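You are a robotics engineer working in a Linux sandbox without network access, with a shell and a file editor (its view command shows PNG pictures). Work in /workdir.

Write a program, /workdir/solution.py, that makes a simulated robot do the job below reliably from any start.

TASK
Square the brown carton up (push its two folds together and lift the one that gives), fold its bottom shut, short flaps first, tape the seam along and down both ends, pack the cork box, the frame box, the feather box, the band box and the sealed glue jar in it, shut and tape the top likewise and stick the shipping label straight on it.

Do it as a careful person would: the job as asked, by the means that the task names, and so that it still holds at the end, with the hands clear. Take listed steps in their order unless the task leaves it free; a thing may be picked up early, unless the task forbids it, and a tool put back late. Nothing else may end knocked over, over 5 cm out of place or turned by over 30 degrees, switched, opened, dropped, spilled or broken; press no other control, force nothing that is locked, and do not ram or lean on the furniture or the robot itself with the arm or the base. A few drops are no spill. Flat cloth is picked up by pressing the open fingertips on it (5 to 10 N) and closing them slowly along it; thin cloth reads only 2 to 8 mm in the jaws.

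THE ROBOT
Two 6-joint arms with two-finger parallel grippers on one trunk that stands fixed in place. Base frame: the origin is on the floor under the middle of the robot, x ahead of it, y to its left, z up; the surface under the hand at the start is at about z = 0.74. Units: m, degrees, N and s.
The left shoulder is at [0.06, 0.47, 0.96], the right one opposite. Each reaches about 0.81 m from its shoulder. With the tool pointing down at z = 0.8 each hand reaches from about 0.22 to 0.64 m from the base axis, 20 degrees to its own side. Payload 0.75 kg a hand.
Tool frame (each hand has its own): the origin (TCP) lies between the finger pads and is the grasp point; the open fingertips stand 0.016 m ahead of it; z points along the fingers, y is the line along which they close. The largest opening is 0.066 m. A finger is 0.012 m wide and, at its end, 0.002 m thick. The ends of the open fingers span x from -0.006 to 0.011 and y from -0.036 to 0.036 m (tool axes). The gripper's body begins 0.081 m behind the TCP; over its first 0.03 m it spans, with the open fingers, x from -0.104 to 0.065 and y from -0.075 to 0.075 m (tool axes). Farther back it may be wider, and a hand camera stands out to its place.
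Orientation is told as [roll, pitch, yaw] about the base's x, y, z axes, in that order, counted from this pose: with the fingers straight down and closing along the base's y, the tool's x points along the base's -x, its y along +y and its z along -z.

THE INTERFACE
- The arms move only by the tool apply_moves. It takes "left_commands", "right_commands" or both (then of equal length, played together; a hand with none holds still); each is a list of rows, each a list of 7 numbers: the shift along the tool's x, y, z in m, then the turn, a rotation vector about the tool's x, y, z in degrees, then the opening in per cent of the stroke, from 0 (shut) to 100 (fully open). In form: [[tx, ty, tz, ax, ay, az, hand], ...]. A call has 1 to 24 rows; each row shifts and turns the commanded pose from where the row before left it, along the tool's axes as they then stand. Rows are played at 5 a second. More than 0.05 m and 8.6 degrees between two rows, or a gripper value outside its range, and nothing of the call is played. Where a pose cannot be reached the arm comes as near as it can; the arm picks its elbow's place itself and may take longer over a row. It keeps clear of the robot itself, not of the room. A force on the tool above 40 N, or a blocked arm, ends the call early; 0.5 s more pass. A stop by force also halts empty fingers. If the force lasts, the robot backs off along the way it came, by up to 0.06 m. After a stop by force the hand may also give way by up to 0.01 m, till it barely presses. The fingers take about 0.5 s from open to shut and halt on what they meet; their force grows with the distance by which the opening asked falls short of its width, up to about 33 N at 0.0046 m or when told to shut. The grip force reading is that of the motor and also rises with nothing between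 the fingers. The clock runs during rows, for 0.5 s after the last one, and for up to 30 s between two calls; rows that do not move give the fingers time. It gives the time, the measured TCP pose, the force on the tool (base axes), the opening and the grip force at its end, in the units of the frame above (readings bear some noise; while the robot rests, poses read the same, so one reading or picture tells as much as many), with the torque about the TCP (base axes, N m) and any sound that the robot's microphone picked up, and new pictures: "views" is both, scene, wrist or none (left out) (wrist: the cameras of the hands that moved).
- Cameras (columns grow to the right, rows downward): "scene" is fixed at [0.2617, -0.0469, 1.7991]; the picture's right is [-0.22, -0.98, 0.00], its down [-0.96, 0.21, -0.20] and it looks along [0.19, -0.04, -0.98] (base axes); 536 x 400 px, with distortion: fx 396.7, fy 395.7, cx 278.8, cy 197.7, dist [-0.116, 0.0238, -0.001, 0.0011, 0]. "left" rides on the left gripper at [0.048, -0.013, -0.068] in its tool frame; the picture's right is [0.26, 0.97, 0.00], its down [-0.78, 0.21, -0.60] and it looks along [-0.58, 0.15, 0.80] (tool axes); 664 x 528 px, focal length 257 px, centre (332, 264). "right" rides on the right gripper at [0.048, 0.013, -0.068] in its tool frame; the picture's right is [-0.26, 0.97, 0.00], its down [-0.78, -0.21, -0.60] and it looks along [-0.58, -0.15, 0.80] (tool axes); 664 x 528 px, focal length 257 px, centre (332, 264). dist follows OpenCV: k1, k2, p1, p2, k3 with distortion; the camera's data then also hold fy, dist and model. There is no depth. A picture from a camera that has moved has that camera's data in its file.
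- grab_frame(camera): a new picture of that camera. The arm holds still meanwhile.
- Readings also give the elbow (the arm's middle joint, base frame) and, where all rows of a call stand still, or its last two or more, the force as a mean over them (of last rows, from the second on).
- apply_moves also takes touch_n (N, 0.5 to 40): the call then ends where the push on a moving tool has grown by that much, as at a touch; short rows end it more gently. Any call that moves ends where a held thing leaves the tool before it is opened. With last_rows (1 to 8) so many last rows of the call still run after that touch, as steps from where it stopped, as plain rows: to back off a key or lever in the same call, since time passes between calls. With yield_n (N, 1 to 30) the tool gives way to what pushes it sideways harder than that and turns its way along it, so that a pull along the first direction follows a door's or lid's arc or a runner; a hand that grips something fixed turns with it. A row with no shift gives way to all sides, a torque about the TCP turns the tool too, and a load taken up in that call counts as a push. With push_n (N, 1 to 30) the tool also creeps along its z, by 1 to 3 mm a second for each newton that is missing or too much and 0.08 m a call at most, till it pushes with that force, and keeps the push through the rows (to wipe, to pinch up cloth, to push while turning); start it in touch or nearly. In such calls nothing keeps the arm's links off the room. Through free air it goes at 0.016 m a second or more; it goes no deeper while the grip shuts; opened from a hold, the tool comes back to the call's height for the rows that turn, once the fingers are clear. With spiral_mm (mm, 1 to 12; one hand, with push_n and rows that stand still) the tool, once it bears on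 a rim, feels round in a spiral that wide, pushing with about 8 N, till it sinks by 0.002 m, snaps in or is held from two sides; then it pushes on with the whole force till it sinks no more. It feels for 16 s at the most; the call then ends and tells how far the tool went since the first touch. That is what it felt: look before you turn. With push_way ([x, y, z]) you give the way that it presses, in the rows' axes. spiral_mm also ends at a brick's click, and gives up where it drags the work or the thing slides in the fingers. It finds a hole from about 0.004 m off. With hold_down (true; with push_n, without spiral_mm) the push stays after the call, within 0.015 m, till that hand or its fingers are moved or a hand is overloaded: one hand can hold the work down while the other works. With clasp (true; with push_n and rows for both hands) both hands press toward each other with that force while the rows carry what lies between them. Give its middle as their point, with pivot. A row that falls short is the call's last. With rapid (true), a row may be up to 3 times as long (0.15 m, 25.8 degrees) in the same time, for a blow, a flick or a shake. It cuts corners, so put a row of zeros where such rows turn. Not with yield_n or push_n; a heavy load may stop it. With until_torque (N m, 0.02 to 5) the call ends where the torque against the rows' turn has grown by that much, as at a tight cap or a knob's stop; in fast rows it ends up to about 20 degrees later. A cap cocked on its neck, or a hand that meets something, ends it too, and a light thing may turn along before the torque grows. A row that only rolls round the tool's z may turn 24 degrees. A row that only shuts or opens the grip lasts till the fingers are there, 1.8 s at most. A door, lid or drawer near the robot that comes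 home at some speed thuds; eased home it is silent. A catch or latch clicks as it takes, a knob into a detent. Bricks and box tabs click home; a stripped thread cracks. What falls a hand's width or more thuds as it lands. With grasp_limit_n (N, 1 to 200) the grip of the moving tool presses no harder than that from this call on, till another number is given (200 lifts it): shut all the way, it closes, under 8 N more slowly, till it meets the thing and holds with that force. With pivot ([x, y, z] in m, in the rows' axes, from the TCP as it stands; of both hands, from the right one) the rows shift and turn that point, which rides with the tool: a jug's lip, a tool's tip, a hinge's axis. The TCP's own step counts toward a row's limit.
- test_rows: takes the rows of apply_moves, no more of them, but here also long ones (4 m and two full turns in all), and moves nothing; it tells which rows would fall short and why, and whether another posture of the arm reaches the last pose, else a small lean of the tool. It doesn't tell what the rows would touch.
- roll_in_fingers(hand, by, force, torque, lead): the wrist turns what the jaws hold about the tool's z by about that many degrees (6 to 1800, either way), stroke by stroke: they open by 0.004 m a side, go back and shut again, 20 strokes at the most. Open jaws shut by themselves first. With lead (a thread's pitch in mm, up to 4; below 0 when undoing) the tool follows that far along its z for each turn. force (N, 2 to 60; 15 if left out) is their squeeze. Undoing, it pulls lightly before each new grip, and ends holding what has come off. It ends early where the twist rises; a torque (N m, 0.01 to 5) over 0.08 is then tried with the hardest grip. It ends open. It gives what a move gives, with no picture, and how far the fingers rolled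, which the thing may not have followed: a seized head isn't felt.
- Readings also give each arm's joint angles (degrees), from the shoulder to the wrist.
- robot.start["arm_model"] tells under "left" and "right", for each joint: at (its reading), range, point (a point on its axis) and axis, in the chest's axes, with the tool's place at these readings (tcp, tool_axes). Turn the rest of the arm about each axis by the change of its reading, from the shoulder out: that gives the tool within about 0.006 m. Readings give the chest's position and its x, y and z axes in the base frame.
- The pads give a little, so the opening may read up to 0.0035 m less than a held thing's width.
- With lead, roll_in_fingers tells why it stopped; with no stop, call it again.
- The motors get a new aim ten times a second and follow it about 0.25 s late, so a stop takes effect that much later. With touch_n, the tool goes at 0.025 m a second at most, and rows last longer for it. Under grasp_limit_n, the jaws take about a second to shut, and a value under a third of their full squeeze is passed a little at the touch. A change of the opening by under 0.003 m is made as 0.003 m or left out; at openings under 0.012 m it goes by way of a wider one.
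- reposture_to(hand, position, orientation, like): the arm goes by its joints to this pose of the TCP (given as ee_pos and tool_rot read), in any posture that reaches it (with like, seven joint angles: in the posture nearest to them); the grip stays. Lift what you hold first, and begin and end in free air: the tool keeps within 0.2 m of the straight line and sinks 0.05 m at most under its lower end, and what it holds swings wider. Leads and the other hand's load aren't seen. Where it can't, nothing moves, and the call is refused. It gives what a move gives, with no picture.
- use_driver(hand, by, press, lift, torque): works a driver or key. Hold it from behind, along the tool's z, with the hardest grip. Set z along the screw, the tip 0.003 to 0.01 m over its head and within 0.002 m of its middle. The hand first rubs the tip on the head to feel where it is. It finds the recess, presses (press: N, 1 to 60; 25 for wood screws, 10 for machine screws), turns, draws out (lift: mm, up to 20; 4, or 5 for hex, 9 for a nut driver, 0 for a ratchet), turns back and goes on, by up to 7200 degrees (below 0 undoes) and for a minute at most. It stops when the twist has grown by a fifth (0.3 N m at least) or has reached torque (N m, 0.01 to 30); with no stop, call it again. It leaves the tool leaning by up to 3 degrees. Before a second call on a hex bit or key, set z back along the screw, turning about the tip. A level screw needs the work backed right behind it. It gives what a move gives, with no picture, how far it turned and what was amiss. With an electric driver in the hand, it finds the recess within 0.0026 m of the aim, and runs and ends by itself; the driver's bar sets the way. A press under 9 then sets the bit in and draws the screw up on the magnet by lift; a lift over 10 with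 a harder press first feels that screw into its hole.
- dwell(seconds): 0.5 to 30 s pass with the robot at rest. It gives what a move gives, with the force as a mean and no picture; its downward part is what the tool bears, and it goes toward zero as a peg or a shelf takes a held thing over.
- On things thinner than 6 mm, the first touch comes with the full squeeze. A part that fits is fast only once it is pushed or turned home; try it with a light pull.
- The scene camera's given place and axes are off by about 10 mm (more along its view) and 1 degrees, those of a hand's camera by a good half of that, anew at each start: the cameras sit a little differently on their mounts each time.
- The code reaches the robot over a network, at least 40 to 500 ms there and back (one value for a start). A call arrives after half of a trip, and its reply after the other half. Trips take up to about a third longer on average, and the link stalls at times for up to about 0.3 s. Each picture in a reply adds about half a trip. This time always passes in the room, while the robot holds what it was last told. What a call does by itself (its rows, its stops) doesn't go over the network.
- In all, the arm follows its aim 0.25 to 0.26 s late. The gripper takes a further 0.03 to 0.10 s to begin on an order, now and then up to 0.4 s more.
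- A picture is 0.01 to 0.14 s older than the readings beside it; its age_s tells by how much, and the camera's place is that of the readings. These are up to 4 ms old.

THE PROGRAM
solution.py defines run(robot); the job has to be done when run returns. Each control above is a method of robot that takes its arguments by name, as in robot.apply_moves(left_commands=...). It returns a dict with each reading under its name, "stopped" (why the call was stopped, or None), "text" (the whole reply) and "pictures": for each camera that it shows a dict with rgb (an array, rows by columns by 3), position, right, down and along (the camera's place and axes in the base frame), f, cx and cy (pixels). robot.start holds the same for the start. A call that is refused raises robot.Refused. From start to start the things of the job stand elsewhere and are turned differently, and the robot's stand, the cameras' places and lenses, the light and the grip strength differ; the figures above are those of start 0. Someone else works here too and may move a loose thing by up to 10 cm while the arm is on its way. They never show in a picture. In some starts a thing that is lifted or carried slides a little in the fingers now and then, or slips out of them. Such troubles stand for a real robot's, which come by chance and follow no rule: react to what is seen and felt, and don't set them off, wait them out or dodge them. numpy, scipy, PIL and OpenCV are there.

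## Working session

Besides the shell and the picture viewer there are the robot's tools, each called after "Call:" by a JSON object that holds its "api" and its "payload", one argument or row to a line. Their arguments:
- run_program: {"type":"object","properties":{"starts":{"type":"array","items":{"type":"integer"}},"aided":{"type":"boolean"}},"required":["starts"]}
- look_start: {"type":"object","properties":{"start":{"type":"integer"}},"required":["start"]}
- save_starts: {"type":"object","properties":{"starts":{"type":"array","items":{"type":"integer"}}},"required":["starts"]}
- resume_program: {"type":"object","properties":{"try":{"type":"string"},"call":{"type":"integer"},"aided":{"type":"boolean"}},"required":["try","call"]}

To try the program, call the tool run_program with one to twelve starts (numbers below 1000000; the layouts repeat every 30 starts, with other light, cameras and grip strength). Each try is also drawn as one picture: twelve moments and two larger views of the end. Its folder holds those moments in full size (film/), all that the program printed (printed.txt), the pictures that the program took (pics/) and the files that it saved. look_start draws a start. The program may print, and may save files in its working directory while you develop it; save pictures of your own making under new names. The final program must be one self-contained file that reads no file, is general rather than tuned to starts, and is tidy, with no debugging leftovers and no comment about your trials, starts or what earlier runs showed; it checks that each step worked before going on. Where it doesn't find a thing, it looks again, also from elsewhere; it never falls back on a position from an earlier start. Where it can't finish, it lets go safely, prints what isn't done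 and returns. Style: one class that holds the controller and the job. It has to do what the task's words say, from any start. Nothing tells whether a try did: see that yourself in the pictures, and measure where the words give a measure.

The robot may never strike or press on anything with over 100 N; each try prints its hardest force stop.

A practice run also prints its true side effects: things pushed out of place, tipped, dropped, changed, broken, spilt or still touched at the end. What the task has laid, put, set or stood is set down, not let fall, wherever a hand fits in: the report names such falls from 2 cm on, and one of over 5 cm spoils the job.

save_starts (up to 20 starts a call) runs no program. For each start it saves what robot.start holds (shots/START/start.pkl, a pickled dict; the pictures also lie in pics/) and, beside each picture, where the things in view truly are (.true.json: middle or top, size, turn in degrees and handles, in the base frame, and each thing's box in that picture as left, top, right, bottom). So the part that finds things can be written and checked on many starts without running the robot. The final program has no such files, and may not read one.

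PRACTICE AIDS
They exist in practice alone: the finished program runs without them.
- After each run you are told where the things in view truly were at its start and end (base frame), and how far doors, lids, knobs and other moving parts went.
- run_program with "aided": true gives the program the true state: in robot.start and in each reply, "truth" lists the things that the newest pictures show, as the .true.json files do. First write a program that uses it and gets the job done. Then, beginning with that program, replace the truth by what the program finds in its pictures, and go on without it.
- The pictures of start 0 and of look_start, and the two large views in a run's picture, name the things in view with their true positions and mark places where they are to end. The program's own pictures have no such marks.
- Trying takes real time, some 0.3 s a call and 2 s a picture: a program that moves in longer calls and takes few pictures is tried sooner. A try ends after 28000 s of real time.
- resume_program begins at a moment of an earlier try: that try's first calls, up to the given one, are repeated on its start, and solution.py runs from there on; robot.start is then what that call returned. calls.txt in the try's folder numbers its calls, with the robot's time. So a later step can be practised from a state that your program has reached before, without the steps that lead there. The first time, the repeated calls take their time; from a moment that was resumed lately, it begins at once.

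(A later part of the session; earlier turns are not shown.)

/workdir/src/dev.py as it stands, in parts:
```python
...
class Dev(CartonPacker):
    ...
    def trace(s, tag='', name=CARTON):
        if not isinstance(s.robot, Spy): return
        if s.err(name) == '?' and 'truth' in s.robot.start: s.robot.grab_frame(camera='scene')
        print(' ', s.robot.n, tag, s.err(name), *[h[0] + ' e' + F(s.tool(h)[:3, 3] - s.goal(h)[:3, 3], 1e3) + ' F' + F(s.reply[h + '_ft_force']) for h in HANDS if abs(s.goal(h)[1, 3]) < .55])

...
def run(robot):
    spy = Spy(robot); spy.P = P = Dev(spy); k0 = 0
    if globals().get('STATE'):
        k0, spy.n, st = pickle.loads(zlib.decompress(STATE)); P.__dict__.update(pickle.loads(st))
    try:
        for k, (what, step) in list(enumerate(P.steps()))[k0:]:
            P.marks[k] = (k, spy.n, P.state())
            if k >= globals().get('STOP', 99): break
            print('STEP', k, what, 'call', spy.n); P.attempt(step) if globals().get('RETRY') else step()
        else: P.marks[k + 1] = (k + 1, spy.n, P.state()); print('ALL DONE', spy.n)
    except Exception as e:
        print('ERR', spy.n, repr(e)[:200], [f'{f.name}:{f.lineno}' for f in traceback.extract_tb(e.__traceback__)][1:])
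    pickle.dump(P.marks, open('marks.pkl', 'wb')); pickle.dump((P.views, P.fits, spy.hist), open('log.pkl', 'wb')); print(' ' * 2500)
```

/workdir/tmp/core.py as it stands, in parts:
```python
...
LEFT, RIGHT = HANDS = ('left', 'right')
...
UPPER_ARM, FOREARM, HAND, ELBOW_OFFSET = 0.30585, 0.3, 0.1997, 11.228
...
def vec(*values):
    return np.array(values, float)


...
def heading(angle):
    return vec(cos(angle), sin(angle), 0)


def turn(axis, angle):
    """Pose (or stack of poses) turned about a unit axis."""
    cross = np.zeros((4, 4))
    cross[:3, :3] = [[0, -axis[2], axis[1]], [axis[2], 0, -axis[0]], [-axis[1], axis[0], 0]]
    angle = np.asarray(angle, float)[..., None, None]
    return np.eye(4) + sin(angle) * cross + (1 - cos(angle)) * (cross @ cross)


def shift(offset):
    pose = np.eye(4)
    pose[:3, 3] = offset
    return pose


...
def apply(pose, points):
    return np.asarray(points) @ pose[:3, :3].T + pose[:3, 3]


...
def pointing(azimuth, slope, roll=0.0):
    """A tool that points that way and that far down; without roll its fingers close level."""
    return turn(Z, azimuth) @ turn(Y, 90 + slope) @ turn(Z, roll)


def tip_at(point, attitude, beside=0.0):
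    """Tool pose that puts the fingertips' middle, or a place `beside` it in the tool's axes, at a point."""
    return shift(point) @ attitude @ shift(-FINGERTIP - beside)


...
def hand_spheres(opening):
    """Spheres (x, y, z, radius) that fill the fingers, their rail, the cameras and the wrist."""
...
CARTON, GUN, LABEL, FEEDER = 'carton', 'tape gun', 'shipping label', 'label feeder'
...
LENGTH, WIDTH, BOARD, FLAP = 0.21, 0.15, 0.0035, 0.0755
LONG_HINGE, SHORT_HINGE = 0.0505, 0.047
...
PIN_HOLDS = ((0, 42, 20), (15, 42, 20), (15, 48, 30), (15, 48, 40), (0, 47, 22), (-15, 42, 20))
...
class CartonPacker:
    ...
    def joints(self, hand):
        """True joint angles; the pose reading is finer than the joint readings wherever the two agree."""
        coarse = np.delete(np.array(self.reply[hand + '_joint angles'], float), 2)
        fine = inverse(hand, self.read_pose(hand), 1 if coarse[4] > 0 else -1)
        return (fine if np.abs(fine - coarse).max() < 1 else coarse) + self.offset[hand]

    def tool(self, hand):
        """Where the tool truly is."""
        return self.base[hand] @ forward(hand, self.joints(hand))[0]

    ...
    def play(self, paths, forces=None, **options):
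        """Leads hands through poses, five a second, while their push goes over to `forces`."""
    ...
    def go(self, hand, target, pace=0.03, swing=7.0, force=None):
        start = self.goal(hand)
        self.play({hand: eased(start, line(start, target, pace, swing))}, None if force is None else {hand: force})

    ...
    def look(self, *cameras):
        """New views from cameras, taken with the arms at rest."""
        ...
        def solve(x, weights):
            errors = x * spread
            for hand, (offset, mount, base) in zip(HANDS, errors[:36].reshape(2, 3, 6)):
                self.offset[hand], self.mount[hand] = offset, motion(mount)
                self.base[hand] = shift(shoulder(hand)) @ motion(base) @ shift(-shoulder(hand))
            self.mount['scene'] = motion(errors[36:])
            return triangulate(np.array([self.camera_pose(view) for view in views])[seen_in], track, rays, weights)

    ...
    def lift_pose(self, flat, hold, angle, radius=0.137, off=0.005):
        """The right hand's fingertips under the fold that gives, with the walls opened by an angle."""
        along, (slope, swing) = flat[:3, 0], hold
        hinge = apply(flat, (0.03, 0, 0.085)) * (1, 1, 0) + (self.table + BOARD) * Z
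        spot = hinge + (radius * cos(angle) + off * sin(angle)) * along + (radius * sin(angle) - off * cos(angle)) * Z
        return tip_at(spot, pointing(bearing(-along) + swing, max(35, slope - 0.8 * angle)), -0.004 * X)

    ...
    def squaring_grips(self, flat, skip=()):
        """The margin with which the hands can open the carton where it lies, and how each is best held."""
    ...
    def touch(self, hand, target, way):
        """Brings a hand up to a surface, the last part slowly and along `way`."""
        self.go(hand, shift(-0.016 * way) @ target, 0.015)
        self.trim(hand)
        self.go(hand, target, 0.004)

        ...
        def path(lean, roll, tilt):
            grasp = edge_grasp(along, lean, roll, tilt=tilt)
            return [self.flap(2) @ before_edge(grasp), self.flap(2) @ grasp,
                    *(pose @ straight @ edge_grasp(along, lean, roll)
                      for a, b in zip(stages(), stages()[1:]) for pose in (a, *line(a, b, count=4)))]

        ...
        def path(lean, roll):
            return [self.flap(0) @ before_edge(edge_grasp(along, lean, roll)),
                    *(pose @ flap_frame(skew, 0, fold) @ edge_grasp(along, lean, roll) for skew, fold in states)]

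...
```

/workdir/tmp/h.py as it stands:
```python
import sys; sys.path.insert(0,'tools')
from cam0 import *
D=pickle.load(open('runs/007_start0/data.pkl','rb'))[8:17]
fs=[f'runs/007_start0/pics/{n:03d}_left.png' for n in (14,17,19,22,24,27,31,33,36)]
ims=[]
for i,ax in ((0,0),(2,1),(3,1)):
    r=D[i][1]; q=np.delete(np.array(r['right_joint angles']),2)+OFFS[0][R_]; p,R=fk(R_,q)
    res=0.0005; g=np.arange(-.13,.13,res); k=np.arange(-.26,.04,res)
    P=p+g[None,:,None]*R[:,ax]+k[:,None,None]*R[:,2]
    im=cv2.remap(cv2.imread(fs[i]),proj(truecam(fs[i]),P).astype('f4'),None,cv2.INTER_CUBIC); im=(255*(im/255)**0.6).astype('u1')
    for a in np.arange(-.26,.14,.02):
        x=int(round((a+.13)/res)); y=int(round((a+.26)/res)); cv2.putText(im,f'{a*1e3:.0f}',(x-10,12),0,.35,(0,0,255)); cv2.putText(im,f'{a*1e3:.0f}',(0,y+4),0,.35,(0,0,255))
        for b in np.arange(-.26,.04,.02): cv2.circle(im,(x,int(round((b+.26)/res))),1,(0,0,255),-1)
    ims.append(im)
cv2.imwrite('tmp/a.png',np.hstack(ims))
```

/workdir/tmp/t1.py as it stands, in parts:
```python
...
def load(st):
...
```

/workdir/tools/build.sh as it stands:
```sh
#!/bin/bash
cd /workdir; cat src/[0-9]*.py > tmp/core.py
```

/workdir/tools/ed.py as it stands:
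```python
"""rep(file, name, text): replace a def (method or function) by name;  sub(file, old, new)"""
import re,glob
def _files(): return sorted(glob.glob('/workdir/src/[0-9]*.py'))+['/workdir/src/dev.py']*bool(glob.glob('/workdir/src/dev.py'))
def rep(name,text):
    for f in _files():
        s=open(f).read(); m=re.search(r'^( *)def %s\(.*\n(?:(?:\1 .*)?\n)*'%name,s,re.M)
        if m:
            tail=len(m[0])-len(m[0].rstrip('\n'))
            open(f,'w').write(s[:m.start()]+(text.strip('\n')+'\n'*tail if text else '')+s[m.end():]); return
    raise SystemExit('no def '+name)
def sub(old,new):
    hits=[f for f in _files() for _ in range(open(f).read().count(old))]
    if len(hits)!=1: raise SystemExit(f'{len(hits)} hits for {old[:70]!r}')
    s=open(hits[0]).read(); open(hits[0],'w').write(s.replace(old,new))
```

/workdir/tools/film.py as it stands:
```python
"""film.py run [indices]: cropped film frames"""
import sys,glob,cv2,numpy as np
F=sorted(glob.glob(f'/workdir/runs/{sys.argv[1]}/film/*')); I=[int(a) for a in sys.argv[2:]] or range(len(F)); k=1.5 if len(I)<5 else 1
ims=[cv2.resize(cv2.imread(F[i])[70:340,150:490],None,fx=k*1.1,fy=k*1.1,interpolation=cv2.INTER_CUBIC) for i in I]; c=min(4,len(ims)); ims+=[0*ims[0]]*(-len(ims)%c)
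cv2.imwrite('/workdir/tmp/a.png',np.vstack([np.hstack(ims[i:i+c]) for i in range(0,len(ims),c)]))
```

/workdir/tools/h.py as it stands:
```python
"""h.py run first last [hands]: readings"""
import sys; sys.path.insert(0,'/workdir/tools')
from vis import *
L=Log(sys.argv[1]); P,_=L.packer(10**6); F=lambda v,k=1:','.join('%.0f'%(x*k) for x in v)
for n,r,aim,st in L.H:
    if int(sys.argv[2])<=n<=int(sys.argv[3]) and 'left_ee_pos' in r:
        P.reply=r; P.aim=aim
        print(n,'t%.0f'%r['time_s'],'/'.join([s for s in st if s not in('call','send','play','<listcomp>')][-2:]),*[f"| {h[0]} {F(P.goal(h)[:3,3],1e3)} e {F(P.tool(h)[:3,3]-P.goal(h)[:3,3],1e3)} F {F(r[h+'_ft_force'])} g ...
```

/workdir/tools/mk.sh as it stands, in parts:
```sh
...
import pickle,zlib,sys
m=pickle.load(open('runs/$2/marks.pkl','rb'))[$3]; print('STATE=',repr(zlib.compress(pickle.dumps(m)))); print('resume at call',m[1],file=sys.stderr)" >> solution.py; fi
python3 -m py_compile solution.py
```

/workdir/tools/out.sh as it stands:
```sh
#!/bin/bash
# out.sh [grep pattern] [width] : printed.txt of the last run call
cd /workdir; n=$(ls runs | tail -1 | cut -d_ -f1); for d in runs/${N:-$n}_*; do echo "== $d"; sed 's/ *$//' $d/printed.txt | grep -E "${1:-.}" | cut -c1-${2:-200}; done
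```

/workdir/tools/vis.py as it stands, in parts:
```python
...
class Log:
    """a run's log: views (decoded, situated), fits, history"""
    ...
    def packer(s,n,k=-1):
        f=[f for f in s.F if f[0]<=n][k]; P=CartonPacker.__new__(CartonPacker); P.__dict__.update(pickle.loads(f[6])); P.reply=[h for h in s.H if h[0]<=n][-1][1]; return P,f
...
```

```bash
cd /workdir; tools/out.sh . 220
```

```text
== runs/076_start0
STEP 0 find the things call 0
  sh 4,-2,3 edges [0.255 0.305] car at 422,-246,749/-68 nz0 err -2,-1,-1/-0.1 sq 2(2)  shi err -0,-0,-0/-0 tap err -0,1,-0/-0 cor err -1,1,0/-0 fra err -0,-0,-0/-0 fea err 0,0,-0/-1 ban err 1,0,0/-0 glu err 0,-0,-0/0
STEP 1 open the carton call 58
  59 see carto sh0.94 x1 d1 ?
  65 see cork  sh0.89 x1 d1 err -1,1,0/-1
  68 see cork  sh0.89 x1 d0 err -1,1,0/-1
  80 see cork  sh0.88 x1 d3 err 1,1,0/-1
  84 see carto sh0.93 x1 d1 at 422,-246,749/-68 nz0 err -1,-1,-1/-0.2 sq 2(2)
  94 see carto sh0.93 x1 d8 at 454,-233,749/-93 nz-0 err -1,-1,-1/-0.2 sq 2(2)
  98 see carto sh0.93 x1 d0 at 454,-233,749/-93 nz-0 err -2,-1,-1/-0.2 sq 2(2)
  106 see carto sh0.93 x1 d7 at 452,-238,749/-98 nz0 err -1,-1,-1/-0.2 sq 2(2)
  112 see carto sh0.94 x1 d1 at 452,-238,749/-98 nz-0 err -1,0,-0/-0.2 sq 2(2)
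  118 in at 456,-240,749/-99 nz-0 err -5,2,-0/1.3 sq 2(2)  l e1,2,-0 F-4,12,4 r e-2,4,-2 F2,-2,2
  120 see carto sh0.94 x1 d7 at 456,-240,749/-99 nz-0 err -1,-0,-0/-0.4 sq 2(2)
  126 lift 0.75 at 460,-218,797/-99 nz1 err -2,-4,-1/-0.4 sq 41(42) bb-2 l e2,3,-1 F-2,6,20 r e0,-6,2 F0,-13,2
  NOTE 127 ['stops so far: 1, the hardest at 40 N', 'stopped in row 12 (right hand): the force on the tool passed its limit at 40 N (the readings are from after the stop); the commanded pose is now the measured on']
ERR 127 RuntimeError('a move ended early (stopped in row 12 (right hand): the force on the tool passed its limit at 40 N (the readings are from after the stop); the commanded pose is now the measured one)') ['open_carton
== runs/076_start1
STEP 0 find the things call 0
  sh 2,-2,4 edges [0.255 0.31 ] car at 399,-192,750/-66 nz0 err -0,-1,-1/-0.0 sq 2(2)  shi err -1,-1,-0/0 tap err 1,1,-0/-1 cor err -0,-0,0/-0 fra err 0,-0,-0/-1 fea err -0,0,-0/0 ban err 0,1,0/2 glu err 1,0,-0/0
STEP 1 open the carton call 58
  59 see carto sh0.92 x1 d2 ?
  64 see cork  sh0.89 x1 d1 err 0,1,0/-1
  67 see cork  sh0.89 x1 d1 err 1,0,0/-1
  79 see cork  sh0.89 x1 d3 err 0,1,0/-1
  84 see frame sh0.80 x1 d0 err 0,-0,-0/-1
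  87 see frame sh0.87 x1 d0 err 0,-0,-0/-1
  100 see frame sh0.85 x1 d5 err 0,-0,-0/-0
  104 see carto sh0.92 x1 d1 at 399,-192,750/-66 nz-0 err -0,-2,-1/-0.6 sq 2(2)
  NOTE 111 ['stops so far: 1, the hardest at 40 N', 'stopped in row 17 (right hand): the force on the tool passed its limit at 40 N (the readings are from after the stop); the commanded pose is now the measured on']
ERR 111 RuntimeError('a move ended early (stopped in row 17 (right hand): the force on the tool passed its limit at 40 N (the readings are from after the stop); the commanded pose is now the measured one)') ['open_carton
== runs/076_start28
STEP 0 find the things call 0
  sh 1,-1,1 edges [0.205 0.36 ] car at 378,-188,747/-75 nz0 err -1,-0,-0/-0.1 sq 2(2)  shi err -0,-0,-0/-0 tap err 1,1,-0/-1 cor err 1,-0,0/-0 fra err 1,-1,-0/-2 fea err -0,1,-0/0 ban err -0,1,0/-0 glu err 0,1,-0/0
STEP 1 open the carton call 58
  59 see carto sh0.85 x1 d1 ?
  64 see carto sh0.80 x1 d1 at 378,-188,747/-75 nz-0 err 0,-1,-1/-0.3 sq 2(2)
  74 see carto sh0.83 x1 d20 at 432,-186,747/-98 nz0 err 0,-1,-1/-0.4 sq 2(2)
  78 see carto sh0.81 x1 d0 at 432,-186,747/-98 nz0 err 0,-1,-1/-0.2 sq 2(2)
  86 see carto sh0.82 x1 d10 at 444,-188,747/-100 nz0 err 0,-1,-1/-0.1 sq 2(2)
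  92 see carto sh0.92 x1 d1 at 444,-188,747/-99 nz0 err -1,-0,-0/-0.0 sq 2(2)
  98 in at 446,-189,747/-101 nz-0 err -3,1,-0/1.4 sq 2(2)  l e-1,0,-1 F-3,9,4 r e1,5,-0 F2,-1,2
  100 see carto sh0.90 x1 d6 at 446,-190,747/-101 nz-0 err 0,-1,-0/-0.6 sq 2(2)
  NOTE 104 ['stops so far: 1, the hardest at 54 N', 'stopped in row 4 (right hand): the force on the tool passed its limit at 54 N (the readings are from after the stop); the commanded pose is now the measured one']
ERR 104 RuntimeError('a move ended early (stopped in row 4 (right hand): the force on the tool passed its limit at 54 N (the readings are from after the stop); the commanded pose is now the measured one)') ['open_carton:
```

```bash
cd /workdir; python3 tools/h.py 076_start0 119 127; python3 tools/h.py 076_start1 104 111 r; python3 tools/h.py 076_start28 98 104; cat tools/vis.py; python3 tools/film.py 076_start28 10 11
```

```text
119 t288 lift_fold/go | l 335,-164,761 e -2,2,-1 F -7,16,20 g0.0 | r 340,-430,825 e -2,4,-2 F 0,-1,3 g0.0
120 t288 look/look | l 335,-164,761 e -2,2,-1 F -7,15,20 g0.0 | r 340,-430,825 e -2,4,-2 F 1,-1,4 g0.0
121 t291 touch/go | l 335,-164,761 e -2,2,-1 F -6,14,20 g0.0 | r 337,-426,777 e -1,5,-3 F 2,-1,3 g0.0
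122 t292 touch/trim | l 335,-164,761 e -2,2,-1 F -6,13,20 g0.0 | r 337,-426,777 e -3,-0,-1 F 5,-1,-4 g0.0
123 t294 touch/go | l 335,-164,761 e -2,2,-1 F -6,14,20 g0.0 | r 337,-426,761 e -1,-0,1 F -4,0,4 g0.0
124 t296 lift_fold/go | l 335,-164,761 e -2,2,-1 F -9,15,22 g0.0 | r 341,-403,760 e 2,-8,1 F -2,-18,11 g0.0
125 t301 open_carton/lift_fold | l 335,-164,761 e 1,3,-1 F -3,6,19 g0.0 | r 347,-368,849 e 0,-6,1 F 1,-12,3 g0.0
126 t302 look/look | l 335,-164,761 e 2,3,-1 F -2,6,20 g0.0 | r 347,-368,849 e 0,-6,2 F 0,-13,2 g0.0
127 t305 open_carton/lift_fold | l 335,-164,761 e 17,10,-0 F 1,-0,0 g0.0 | r 371,-231,869 e 2,-113,3 F -1,0,0 g0.0
104 t244 look/look | r 395,-182,821 e 2,3,-3 F -5,-5,2 g65.9
105 t246 touch/go | r 396,-182,787 e 1,4,-1 F 2,1,2 g65.9
106 t247 touch/trim | r 396,-182,787 e -2,-1,-2 F 6,5,-3 g65.9
107 t249 touch/go | r 396,-182,771 e 0,-1,1 F 1,1,4 g65.9
108 t250 slide_flat/press | r 396,-182,771 e 0,-1,1 F -3,-2,16 g65.9
109 t256 open_carton/slide_flat | r 436,-183,771 e -41,2,1 F 8,8,5 g65.9
110 t261 open_carton/slide_flat | r 436,-183,771 e -5,-4,1 F -11,-9,21 g65.6
111 t265 open_carton/slide_flat | r 436,-183,771 e -4,-6,2 F 8,3,5 g65.9
98 t278 lift_fold/go | l 323,-110,762 e -1,0,-1 F -3,9,4 g0.0 | r 326,-377,823 e 1,5,-0 F 2,-1,2 g0.0
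99 t281 lift_fold/go | l 329,-111,759 e -4,-0,-2 F -6,9,21 g0.0 | r 326,-377,823 e 1,5,-0 F 2,0,4 g0.0
100 t282 look/look | l 329,-111,759 e -4,-0,-2 F -6,9,21 g0.0 | r 326,-377,823 e 1,5,-0 F 2,-2,3 g0.0
101 t285 touch/go | l 329,-111,759 e -4,-0,-2 F -6,9,20 g0.0 | r 323,-372,774 e 1,6,-1 F 2,-1,3 g0.0
102 t287 touch/trim | l 329,-111,759 e -4,-0,-2 F -6,9,20 g0.0 | r 323,-372,774 e -2,0,-3 F 5,1,-7 g0.0
103 t289 touch/go | l 329,-111,759 e -4,-0,-2 F -6,8,19 g0.0 | r 323,-372,758 e -0,0,0 F -4,-0,3 g0.0
104 t290 lift_fold/go | l 329,-111,759 e -5,-1,-2 F -1,1,3 g0.0 | r 327,-349,758 e -4,-20,1 F 0,3,2 g0.1
import sys,pickle,time,os,glob; sys.path.insert(0,'/workdir/tmp')
from core import *
np.set_printoptions(precision=3,suppress=True,linewidth=200)
def overlay(P,v,names,crop=None,size=400,full=False):
    S=3; im=cv2.resize(v['rgb'],None,fx=S,fy=S,interpolation=cv2.INTER_CUBIC); A=[]
    for n in names:
        parts={c:P.pose_of(n)@b for c,b in P.parts(n).items()}
        for c,b in parts.items():
            if not c: continue
            sm=edge_points(b,.005); scr=np.concatenate([P.obstacles([n]),*(x for k,x in parts.items() if k!=c)])
            if full: q=on_boxes(b,*sm[:2]); px=project(v,q[in_sight(v,q,np.concatenate([scr,b]))])
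            else: i,px,nr=outline(v,b,sm,scr)
            A+=list(px)
            for p in px: cv2.circle(im,tuple(np.int32((p+.5)*S)),1,(0,255,255),-1)
    if crop and len(A):
        A=np.array(A); m=(A.min(0)+A.max(0))/2*S; r=np.ptp(A,axis=0).max()/2*S+30; k=size/2/r
        return cv2.warpAffine(cv2.GaussianBlur(im,(0,0),max(.01,.4/k-.3)),np.array([[k,0,size/2-k*m[0]],[0,k,size/2-k*m[1]]]),(size,size))
    return cv2.resize(im,(size,size) if crop else (size,size*4//5),interpolation=cv2.INTER_AREA)
def sheet(ims,cols):
    ims=ims+[0*ims[0]]*(-len(ims)%cols); cv2.imwrite('/workdir/tmp/a.png',np.vstack([np.hstack(ims[i:i+cols]) for i in range(0,len(ims),cols)])[...,::-1])
class Log:
    """a run's log: views (decoded, situated), fits, history"""
    def __init__(s,run):
        s.d=glob.glob(f'/workdir/runs/{run}')[0]; s.V,s.F,s.H=pickle.load(open(s.d+'/log.pkl','rb'))
    def view(s,i): v=dict(s.V[i]); v['rgb']=cv2.imdecode(v['rgb'],1); return v
    def packer(s,n,k=-1):
        f=[f for f in s.F if f[0]<=n][k]; P=CartonPacker.__new__(CartonPacker); P.__dict__.update(pickle.loads(f[6])); P.reply=[h for h in s.H if h[0]<=n][-1][1]; return P,f
    def show(s,n,crop=True,size=400,full=False,k=-1):
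        P,f=s.packer(n,k); P.place[f[1]]=f[5][1]; P.bends=f[5][2]; P.held={h:x for h,x in P.held.items() if x[0]!=f[1]}
        return [overlay(P,s.view(i),[f[1]],crop,size,full) for i in f[2]]
if __name__=='__main__':
    L=Log(sys.argv[1]); S=int(os.environ.get('S',360)); ims=[i for n in sys.argv[2:] for i in L.show(int(n),not os.environ.get('WIDE'),S,bool(os.environ.get('FULL')),int(os.environ.get('K',-1)))]; sheet(ims,min(len(ims),1500//S))
```

View /workdir/runs/076_start28/film.png

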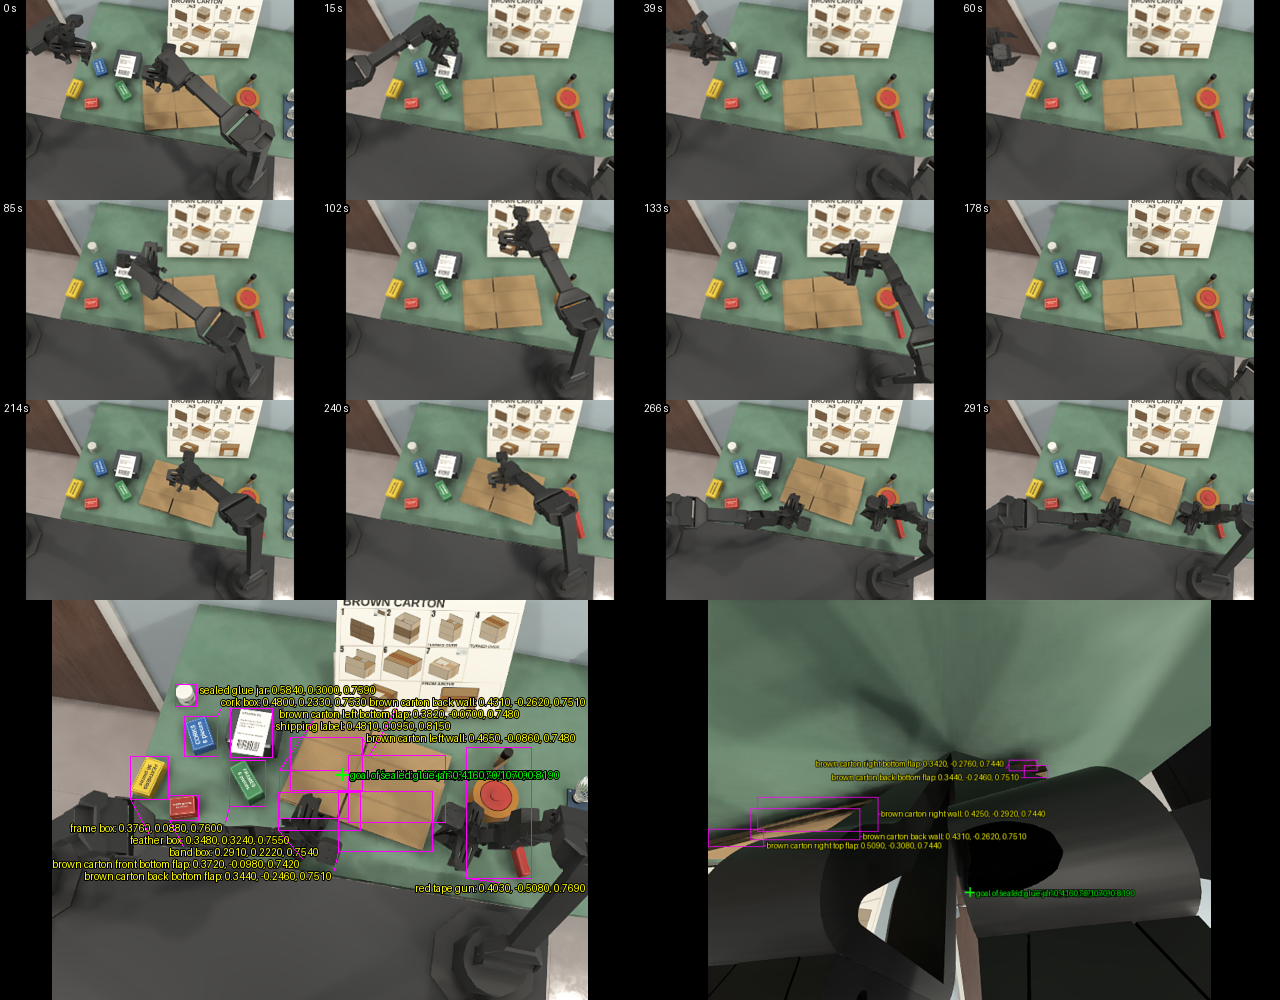

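```bash
cd /workdir; cat > tools/ex.sh <<'E'
#!/bin/bash
# ex.sh run call file.py : resume at a call where a fit was made, run main(P) of the file
cd /workdir; tools/build.sh; cat tmp/core.py src/dev.py $3 > solution.py
python3 -c "
import pickle,zlib,sys
F=pickle.load(open('runs/$1/log.pkl','rb'))[1]; f=[f for f in F if f[0]<=$2][-1]; st=pickle.loads(f[6])
if f[1] in st['place'] and f[5][0]>.5: st['place'][f[1]]=f[5][1]; st['bends']=f[5][2]
print('STATE=',repr(zlib.compress(pickle.dumps((0,f[0],pickle.dumps(st)))))); print('resume at call',f[0],file=sys.stderr)" >> solution.py
python3 -m py_compile solution.py
E
chmod +x tools/ex.sh
cat > tmp/e.py <<'E'
import sys; sys.path.insert(0,'tools')
from ed import *
sub("""    try:
        for k, (what""","""    try:
        if 'main' in globals(): k0 = k = main(P) or 99
        for k, (what""")
E
python3 tmp/e.py
cat > exp/f1.py <<'E'
def main(s):
    flat=s.place[CARTON]; _,pin,hold=s.squaring_grips(flat); print(pin,hold)
    s.touch(RIGHT, s.lift_pose(flat, hold, 2.3, 0.163), -Z); print(s.joints(RIGHT))
    for r in np.arange(.161,.139,-.002):
        s.go(RIGHT, s.lift_pose(flat, hold, 2.3, r), 0.004); s.trace('%.3f z%.1f'%(r,1e3*(apply(s.tool(RIGHT),(.009,0,.016))[2]-s.table)))
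E
tools/ex.sh 076_start28 100 exp/f1.py
```

```text
resume at call 100
```

Call:
{"api": "resume_program", "payload": {
  "try": "076_start28",
  "call": 100,
  "aided": true
}}

```text
start 28: the program ran to its end; ended at 296 s after 9 calls; force stops 1, the hardest at 44 N; side effects: order carton front bottom is still touched; order carton left bottom is still touched; picture: runs/077_start28/film.png
truly, at the start (base frame, m): brown carton middle [0.358, -0.115, 0.742], turned -76.0 degrees; cork box middle [0.48, 0.233, 0.753], turned 31.0 degrees; brown carton inside top [0.315, -0.126, 0.819], turned -76.0 degrees; frame box middle [0.376, 0.088, 0.76], turned -139.0 degrees; feather box middle [0.348, 0.324, 0.755], turned 172.0 degrees; band box middle [0.291, 0.222, 0.754], turned -73.0 degrees; sealed glue jar middle [0.584, 0.3, 0.759], turned -39.0 degrees; shipping label middle [0.481, 0.095, 0.815], turned -89.0 degrees; brown carton left wall middle [0.351, -0.086, 0.748], turned to 2.0 degrees (shut 90.0, open 0.0); brown carton left bottom flap middle [0.268, -0.107, 0.748], turned to 0.0 degrees (shut 90.0, open 0.0); brown carton front bottom flap middle [0.272, -0.137, 0.742], turned to -0.0 degrees (shut 90.0, open 0.0); brown carton left top flap middle [0.433, -0.064, 0.748], turned to 0.0 degrees (shut 90.0, open 0.0); brown carton front top flap middle [0.444, -0.093, 0.742], turned to -0.0 degrees (shut 90.0, open 0.0); brown carton back wall middle [0.396, -0.26, 0.751], turned to 178.0 degrees (shut 90.0, open 0.0); brown carton back bottom flap middle [0.31, -0.282, 0.751], turned to 0.0 degrees (shut 90.0, open 0.0); brown carton back top flap middle [0.482, -0.238, 0.751], turned to 0.0 degrees (shut 90.0, open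 0.0)
truly, at the end (base frame, m): cork box middle [0.48, 0.233, 0.753], turned 31.0 degrees; brown carton inside top [0.416, -0.107, 0.819], turned -101.0 degrees; frame box middle [0.376, 0.088, 0.76], turned -139.0 degrees; feather box middle [0.348, 0.324, 0.755], turned 172.0 degrees; band box middle [0.291, 0.222, 0.754], turned -73.0 degrees; sealed glue jar middle [0.584, 0.3, 0.759], turned -39.0 degrees; shipping label middle [0.481, 0.095, 0.815], turned -89.0 degrees; brown carton front bottom flap middle [0.372, -0.098, 0.742], turned to -0.0 degrees (shut 90.0, open 0.0); brown carton left bottom flap middle [0.382, -0.07, 0.748], turned to 0.1 degrees (shut 90.0, open 0.0); brown carton right bottom flap middle [0.342, -0.276, 0.744], turned to -0.0 degrees (shut 90.0, open 0.0); brown carton back bottom flap middle [0.344, -0.246, 0.751], turned to 0.0 degrees (shut 90.0, open 0.0); brown carton right wall middle [0.426, -0.292, 0.744], turned to 2.0 degrees (shut 90.0, open 0.0); brown carton left wall middle [0.465, -0.086, 0.748], turned to 2.0 degrees (shut 90.0, open 0.0); brown carton back wall middle [0.431, -0.262, 0.751], turned to 178.0 degrees (shut 90.0, open 0.0); red tape gun middle [0.403, -0.508, 0.769], turned 18.0 degrees; brown carton right top flap middle [0.509, -0.308, 0.744], turned to -0.0 degrees (shut 90.0, open 0.0)
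truly, parts that move: brown carton left wall turns from 90 (shut) to 0 (open) degrees: 2 at the start, 2 to 2 on the way, 2 at the end; brown carton left bottom flap turns from 90 (shut) to 0 (open) degrees: 0 at the start, 0 to 0.2 on the way, 0.1 at the end; brown carton front bottom flap turns from 90 (shut) to 0 (open) degrees: -0 at the start, -0 to -0 on the way, -0 at the end; brown carton left top flap turns from 90 (shut) to 0 (open) degrees: 0 at the start, 0 to 0 on the way, 0 at the end; brown carton front top flap turns from 90 (shut) to 0 (open) degrees: -0 at the start, -0 to -0 on the way, 0 at the end; brown carton back wall turns from 90 (shut) to 0 (open) degrees: 178 at the start, 178 to 178 on the way, 178 at the end; brown carton back bottom flap turns from 90 (shut) to 0 (open) degrees: 0 at the start, 0 to 0 on the way, 0 at the end; brown carton back top flap turns from 90 (shut) to 0 (open) degrees: 0 at the start, 0 to 0 on the way, 0 at the end
```

```bash
cd /workdir; tools/out.sh . 220
```

```text
== runs/077_start28
(15, 48, 30) (56, 0)
[  -3.445   23.016  143.992   79.877   35.886 -157.248]
  104 0.161 z-0.2 at 446,-190,747/-101 nz-0 err 0,-1,-0/-0.6 sq 2(2)  l e-4,-0,-2 F-5,7,19 r e-0,-2,0 F-9,-4,14
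  105 0.159 z0.4 at 446,-190,747/-101 nz-0 err 0,-1,-0/-0.6 sq 2(2)  l e-4,-1,-2 F-6,9,20 r e-0,-0,1 F-4,-0,4
  106 0.157 z0.1 at 446,-190,747/-101 nz-0 err 0,-1,-0/-0.6 sq 2(2)  l e-4,-0,-2 F-5,9,19 r e-0,-2,1 F-6,-6,12
  107 0.155 z-0.2 at 446,-190,747/-101 nz-0 err 0,-1,-0/-0.6 sq 2(2)  l e-4,-0,-2 F-4,6,18 r e-1,-3,0 F-11,-13,18
  108 0.153 z-0.3 at 446,-190,747/-101 nz-0 err 0,-1,-0/-0.6 sq 2(2)  l e-4,-0,-2 F-4,6,19 r e-1,-5,0 F-14,-19,26
  NOTE 109 ['stops so far: 1, the hardest at 44 N', 'stopped in row 1 (right hand): the force on the tool passed its limit at 44 N (the readings are from after the stop); the commanded pose is now the measured one']
ERR 109 RuntimeError('a move ended early (stopped in row 1 (right hand): the force on the tool passed its limit at 44 N (the readings are from after the stop); the commanded pose is now the measured one)') ['main:1718', 
```

```bash
cd /workdir; cat > exp/f2.py <<'E'
def main(s):
    flat=s.place[CARTON]@shift(-WIDTH/2*(heading(42)-heading(2))); hold=(56,0)
    flat=FLAT
    for a in np.arange(48,100,3):
        s.play({RIGHT:[s.lift_pose(flat, hold, a, 0.148 - a / 4000)]}); 
        if a in (48,54,60,66): s.look('scene',LEFT,RIGHT)
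        s.trace('%d'%a)
E
python3 - <<'E' >> exp/f2.py
import pickle,sys; sys.path.insert(0,'tmp')
F=pickle.load(open('runs/076_start0/log.pkl','rb'))[1]; f=[f for f in F if f[0]==120][-1]; print('FLAT=np.array(',f[5][1].tolist(),')')
E
tools/ex.sh 076_start0 126 exp/f2.py
```

```text
resume at call 126
```

Call:
{"api": "resume_program", "payload": {
  "try": "076_start0",
  "call": 126,
  "aided": true
}}

```text
start 0: the program ran to its end; ended at 316 s after 15 calls; force stops 1, the hardest at 40 N; side effects: order carton front bottom is still touched; picture: runs/078_start0/film.png
truly, at the start (base frame, m): brown carton middle [0.39, -0.174, 0.742], turned -68.0 degrees; cork box middle [0.325, 0.031, 0.753], turned 174.0 degrees; brown carton inside top [0.348, -0.191, 0.818], turned -68.0 degrees; frame box middle [0.448, 0.032, 0.76], turned 171.0 degrees; feather box middle [0.336, 0.216, 0.755], turned 150.0 degrees; band box middle [0.481, 0.24, 0.754], turned 179.0 degrees; sealed glue jar middle [0.467, 0.149, 0.759], turned -27.0 degrees; shipping label middle [0.568, 0.125, 0.815], turned -110.0 degrees; brown carton left bottom flap middle [0.3, -0.178, 0.748], turned to 0.0 degrees (shut 90.0, open 0.0); brown carton left wall middle [0.378, -0.146, 0.748], turned to 2.0 degrees (shut 90.0, open 0.0); brown carton front bottom flap middle [0.307, -0.208, 0.742], turned to 0.0 degrees (shut 90.0, open 0.0); brown carton left top flap middle [0.457, -0.115, 0.748], turned to 0.0 degrees (shut 90.0, open 0.0); brown carton front top flap middle [0.472, -0.141, 0.742], turned to 0.0 degrees (shut 90.0, open 0.0); brown carton back bottom flap middle [0.363, -0.347, 0.751], turned to 0.0 degrees (shut 90.0, open 0.0); brown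 carton back wall middle [0.446, -0.313, 0.751], turned to 178.0 degrees (shut 90.0, open 0.0); label feeder middle [0.593, 0.116, 0.777], turned -110.0 degrees
truly, at the end (base frame, m): brown carton middle [0.485, -0.128, 0.742], turned -92.0 degrees; cork box middle [0.325, 0.124, 0.753], turned 151.0 degrees; brown carton inside top [0.44, -0.127, 0.819], turned -92.0 degrees; frame box middle [0.448, 0.032, 0.76], turned 171.0 degrees; feather box middle [0.336, 0.216, 0.755], turned 150.0 degrees; band box middle [0.481, 0.24, 0.754], turned 179.0 degrees; sealed glue jar middle [0.467, 0.149, 0.759], turned -27.0 degrees; shipping label middle [0.568, 0.125, 0.815], turned -110.0 degrees; brown carton front bottom flap middle [0.396, -0.125, 0.742], turned to -0.1 degrees (shut 90.0, open 0.0); brown carton left bottom flap middle [0.401, -0.092, 0.767], turned to 1.0 degrees (shut 90.0, open 0.0); brown carton back bottom flap middle [0.391, -0.269, 0.788], turned to 1.0 degrees (shut 90.0, open 0.0); brown carton right bottom flap middle [0.394, -0.303, 0.763], turned to 0.0 degrees (shut 90.0, open 0.0); brown carton left wall middle [0.486, -0.094, 0.767], turned to 16.7 degrees (shut 90.0, open 0.0); brown carton back wall middle [0.48, -0.272, 0.789], turned to 163.3 degrees (shut 90.0, open 0.0); brown carton right wall middle [0.479, -0.306, 0.763], turned to 16.7 degrees (shut 90.0, open 0.0); brown carton right top flap middle [0.564, -0.308, 0.763], turned to -0.0 degrees (shut 90.0, open 0.0)
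truly, parts that move: brown carton left bottom flap turns from 90 (shut) to 0 (open) degrees: 0 at the start, -0.4 to 1.3 on the way, 1 at the end; brown carton left wall turns from 90 (shut) to 0 (open) degrees: 2 at the start, 2 to 49.2 on the way, 16.7 at the end; brown carton front bottom flap turns from 90 (shut) to 0 (open) degrees: 0 at the start, -0.1 to 3.5 on the way, -0.1 at the end; brown carton left top flap turns from 90 (shut) to 0 (open) degrees: 0 at the start, 0 to 0 on the way, 0 at the end; brown carton front top flap turns from 90 (shut) to 0 (open) degrees: 0 at the start, 0 to 0.1 on the way, 0.1 at the end; brown carton back bottom flap turns from 90 (shut) to 0 (open) degrees: 0 at the start, -2.3 to 1.9 on the way, 1 at the end; brown carton back wall turns from 90 (shut) to 0 (open) degrees: 178 at the start, 130.8 to 178 on the way, 163.3 at the end; brown carton back top flap turns from 90 (shut) to 0 (open) degrees: 0 at the start, 0 to 0 on the way, 0 at the end
```

```bash
cd /workdir; tools/out.sh . 220; ls runs/078*/pics | head -30
```

```text
== runs/078_start0
  128 48 at 459,-214,802/-99 nz3 err 1,-4,-6/-0.9 sq 45(42) fb3 l e2,3,-1 F-4,8,19 r e1,-6,3 F4,-12,2
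  129 51 at 459,-212,805/-99 nz3 err 1,-7,-8/-0.8 sq 47(42) fb4 rb2 l e2,3,-1 F-3,7,20 r e1,-7,3 F-1,-14,7
  131 54 at 459,-211,805/-99 nz3 err 0,-7,-9/-0.9 sq 48(42) fb3 rb3 l e2,3,-1 F-4,10,21 r e1,-11,1 F-2,-20,3
  132 57 at 461,-209,806/-99 nz4 err -1,-10,-10/-1.4 sq 49(42) fb3 l e3,4,-1 F-6,11,22 r e3,-14,-0 F-3,-24,3
  134 60 at 474,-197,805/-95 nz2 err -14,-22,-9/-4.9 sq 49(42) fb2 l e9,7,-1 F-3,10,19 r e2,-13,-3 F-4,-16,-2
  135 63 at 476,-194,805/-94 nz2 err -16,-24,-9/-5.6 sq 49(42) fb2 l e11,7,-1 F-2,14,22 r e3,-17,-4 F-2,-24,-5
  137 66 at 479,-191,805/-94 nz2 err -19,-27,-9/-6.2 sq 49(42)  l e13,9,-1 F-3,17,24 r e7,-22,-6 F1,-29,-9
  138 69 at 481,-189,806/-93 nz2 err -21,-30,-10/-6.9 sq 49(42)  l e15,9,-0 F-5,20,25 r e10,-27,-6 F3,-34,-9
  139 72 at 483,-187,806/-93 nz2 err -23,-31,-10/-7.4 sq 49(42)  l e16,10,0 F-4,20,25 r e11,-32,-6 F2,-34,-9
  140 75 at 485,-185,807/-92 nz2 err -25,-33,-10/-8.0 sq 49(42)  l e17,10,1 F-2,18,26 r e14,-38,-7 F0,-38,-10
  NOTE 141 ['stops so far: 1, the hardest at 40 N', 'stopped in row 1 (right hand): the force on the tool passed its limit at 40 N (the readings are from after the stop); the commanded pose is now the measured one']
ERR 141 RuntimeError('a move ended early (stopped in row 1 (right hand): the force on the tool passed its limit at 40 N (the readings are from after the stop); the commanded pose is now the measured one)') ['main:1718', 
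157_left.json
157_left.png
157_scene.json
157_scene.png
159_left.json
159_left.png
159_right.json
159_right.png
159_scene.json
159_scene.png
162_left.json
162_left.png
162_right.json
162_right.png
162_scene.json
162_scene.png
165_left.json
165_left.png
165_right.json
165_right.png
165_scene.json
165_scene.png
168_left.json
168_left.png
168_right.json
168_right.png
168_scene.json
168_scene.png
```

```bash
cd /workdir; cat > tools/pic.py <<'E'
"""pic.py run name... : pictures side by side (name like 162_left; scene pictures are cropped)"""
import sys,cv2,numpy as np,os
S=int(os.environ.get('S',400)); ims=[]
for n in sys.argv[2:]:
    im=cv2.imread(f'/workdir/runs/{sys.argv[1]}/pics/{n}.png')
    if 'scene' in n: im=im[90:330,170:470]
    ims.append(cv2.resize(im,(S*5//4,S),interpolation=cv2.INTER_CUBIC))
c=min(len(ims),1500//(S*5//4)); ims+=[0*ims[0]]*(-len(ims)%c); cv2.imwrite('/workdir/tmp/a.png',np.vstack([np.hstack(ims[i:i+c]) for i in range(0,len(ims),c)]))
E
python3 tools/pic.py 078_start0 162_scene 162_left 162_right
```

```text
(no output)
```

View /workdir/tmp/a.png

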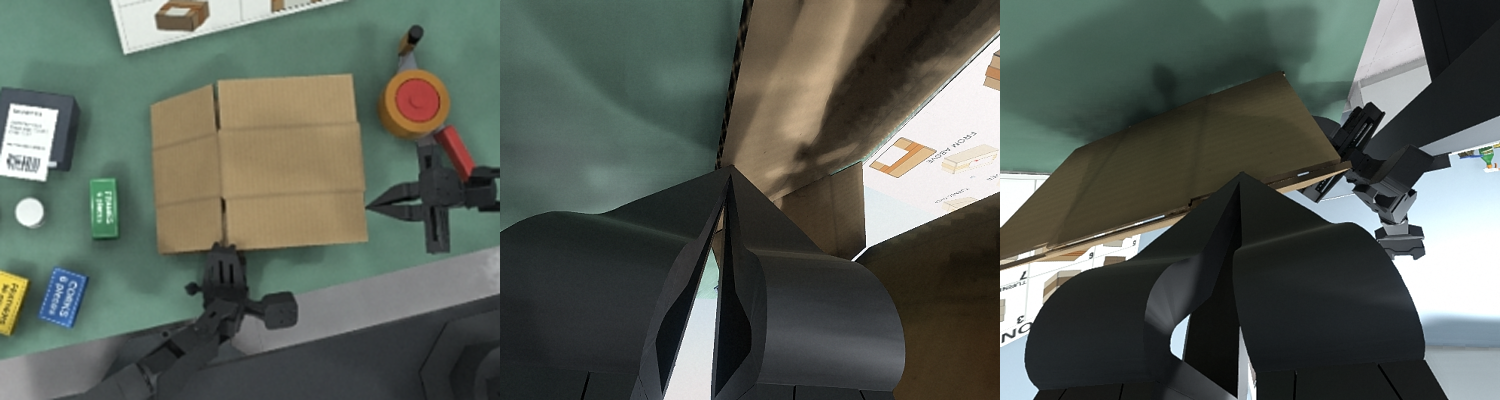

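```bash
cd /workdir; cat > tmp/t.py <<'E'
import sys; sys.path.insert(0,'tools')
from vis import *
rail=np.array([(x,y,z) for x in (-.022,.022) for y in (-.075,.075) for z in (-.081,-.1)])
def ev(az,sl,sw):
    T=tip_at(vec(0,0,BOARD),pointing(az,sl,90)@turn(Y,-sw),vec(.005,-.002,0)); p=apply(T,rail); S=hand_spheres(0)[34:]; c=apply(T,S[:,:3])
    return -p[:,0].max()*1e3,p[:,2].min()*1e3,-(c[:,0]+S[:,3]).max()*1e3,(c[:,2]-S[:,3]).min()*1e3,*apply(T,(0,0,-HAND))*1e3,p[:,0].min()*1e3
for h in PIN_HOLDS: print(h,np.round(ev(*h)))
R=[(h,ev(*h)) for h in itertools.product(range(-40,41,5),range(34,56),range(-30,50,5))]
for y in (0,20,40,60,70,80,90,100):
    b=max([r for r in R if r[1][5]>=y and r[1][1]>5 and r[1][3]>3],key=lambda r:min(r[1][0],r[1][2]+3)); print(y,b[0],np.round(b[1]),end=' | ')
    b=max([r for r in R if r[1][5]>=y and r[1][1]>5 and r[1][3]>3 and abs(r[0][0])<=15],key=lambda r:min(r[1][0],r[1][2]+3)); print(b[0],np.round(b[1]))
for run,n in (('076_start0',120),('076_start28',100),('075_start0',None)):
    L=Log(run); n=n or [f[0] for f in L.F][-3]; P,f=L.packer(n); T=np.linalg.solve(f[5][1],P.tool(LEFT)); print(run,n,f[5][2][0],'rail gap to short flap edge',1e3*(apply(T,rail)[:,2].min()-SHORT_HINGE-FLAP),'tip',1e3*(apply(T,[(-.001,-.002,.016),(.009,-.002,.016)])[:,2]-SHORT_HINGE-FLAP))
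E
python3 tmp/t.py
```

```text
(0, 42, 20) [  13.    7.   37.   37. -152.   65.  143. -138.]
(15, 42, 20) [  24.    7.   53.   37. -163.   24.  143. -136.]
(15, 48, 30) [  10.   12.   42.   33. -148.   64.  147. -135.]
(15, 48, 40) [   6.    4.   34.   21. -143.   98.  132. -136.]
(0, 47, 22) [   2.   16.   30.   40. -137.   72.  154. -135.]
(-15, 42, 20) [   1.    7.   16.   37. -130.  102.  143. -130.]
0 (-5, 38, 0) [  28.    6.   52.   45. -169.    6.  138. -139.] | (-5, 38, 0) [  28.    6.   52.   45. -169.    6.  138. -139.]
20 (40, 49, 40) [  28.    5.   60.   22. -169.   30.  134. -137.] | (-10, 38, 0) [  26.    6.   48.   45. -168.   20.  138. -140.]
40 (40, 52, 45) [  26.    5.   61.   16. -168.   50.  130. -137.] | (-5, 39, 10) [  21.    5.   43.   41. -162.   43.  140. -139.]
60 (35, 52, 45) [  23.    5.   55.   16. -163.   65.  130. -136.] | (-5, 40, 15) [  16.    6.   37.   39. -155.   61.  140. -138.]
70 (-35, 39, -5) [  20.    6.   25.   49. -151.   72.  140. -133.] | (-15, 39, 10) [  16.    5.   31.   41. -152.   70.  140. -137.]
80 (-40, 39, -5) [  18.    6.   19.   49. -144.   85.  140. -129.] | (15, 47, 35) [  10.    6.   39.   26. -148.   81.  138. -137.]
90 (-40, 38, 0) [  14.    6.   12.   45. -135.  102.  138. -124.] | (-10, 41, 20) [   7.    5.   24.   36. -140.   91.  140. -134.]
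100 (-40, 38, 0) [  14.    6.   12.   45. -135.  102.  138. -124.] | (-15, 41, 20) [   3.    5.   17.   36. -132.  103.  140. -131.]
076_start0 120 42.0 rail gap to short flap edge 2.644702924635478 tip [2.833 0.641]
076_start28 100 2.0 rail gap to short flap edge 5.248029469489018 tip [4.66  2.458]
075_start0 120 60.0 rail gap to short flap edge 4.634407667654078 tip [4.039 1.861]
```

```bash
cd /workdir; cat > tmp/t.py <<'E'
import sys; sys.path.insert(0,'tools')
from vis import *
rail=np.array([(x,y,z) for x in (-.022,.022) for y in (-.075,.075) for z in (-.081,-.1)]); tips=np.array([(x,y,.016) for x in (-.001,.009) for y in (-.002,.002)])
def ev(az,sl,roll):
    T=pointing(az,sl,roll); t=apply(T,tips); k=np.argmin(t[:,2]-.1*t[:,0]); T=shift(vec(0,0,BOARD)-t[k])@T; p=apply(T,rail); S=np.r_[hand_spheres(0)[8:20],hand_spheres(0)[34:]]; c=apply(T,S[:,:3])
    return -p[:,0].max()*1e3,p[:,2].min()*1e3,-(c[:,0]+S[:,3]).max()*1e3,(c[:,2]-S[:,3]).min()*1e3,*apply(T,(0,0,-HAND))*1e3,p[:,0].min()*1e3,k,apply(T,tips)[:,0].max()*1e4
R=[(h,ev(*h)) for h in itertools.product(range(-50,11,5),range(32,50),[*range(40,141,5),*range(-140,-39,5)])]
for y in (0,30,50,70,85,100,110):
  for sg in (1,-1):
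    b=max([r for r in R if r[1][5]>=y and r[1][1]>6 and r[1][3]>3 and r[1][2]>3 and r[0][2]*sg>0 and r[1][-1]<28] or [(0,[0])],key=lambda r:r[1][0]); print(y,b[0],np.round(b[1]),end=' | ')
  print()
E
python3 tmp/t.py
```

```text
0 (0, 39, 90) [  27.    8.   14.   12. -166.    1.  141. -136.    0.   25.] | 0 (-5, 39, -95) [  26.    7.   13.   12. -166.   14.  141. -137.    1.   25.] | 
30 (-15, 38, 65) [  23.    7.   12.   10. -163.   36.  141. -136.    2.   28.] | 30 (-15, 39, -90) [  21.    8.   12.   12. -161.   42.  141. -137.    1.   24.] | 
50 (-20, 37, 60) [  22.    6.   12.   10. -161.   51.  138. -136.    2.   26.] | 50 (-20, 39, -120) [  18.    7.   11.   13. -156.   57.  141. -135.    1.   27.] | 
70 (-30, 39, 90) [  17.    8.    7.   12. -149.   75.  141. -133.    2.   22.] | 70 (-25, 38, -125) [  15.    7.   10.   12. -153.   72.  138. -135.    1.   28.] | 
85 (-35, 39, 90) [  15.    8.    6.   12. -141.   88.  141. -129.    2.   21.] | 85 (-35, 39, -95) [   7.    7.    6.   12. -137.   95.  141. -127.    1.   23.] | 
100 (-40, 39, 90) [  12.    8.    4.   12. -133.  100.  141. -124.    2.   19.] | 100 (-40, 40, -110) [  -5.    8.    4.   13. -126.  105.  144. -128.    1.   27.] | 
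110 0 [0] | 110 0 [0] | 
```

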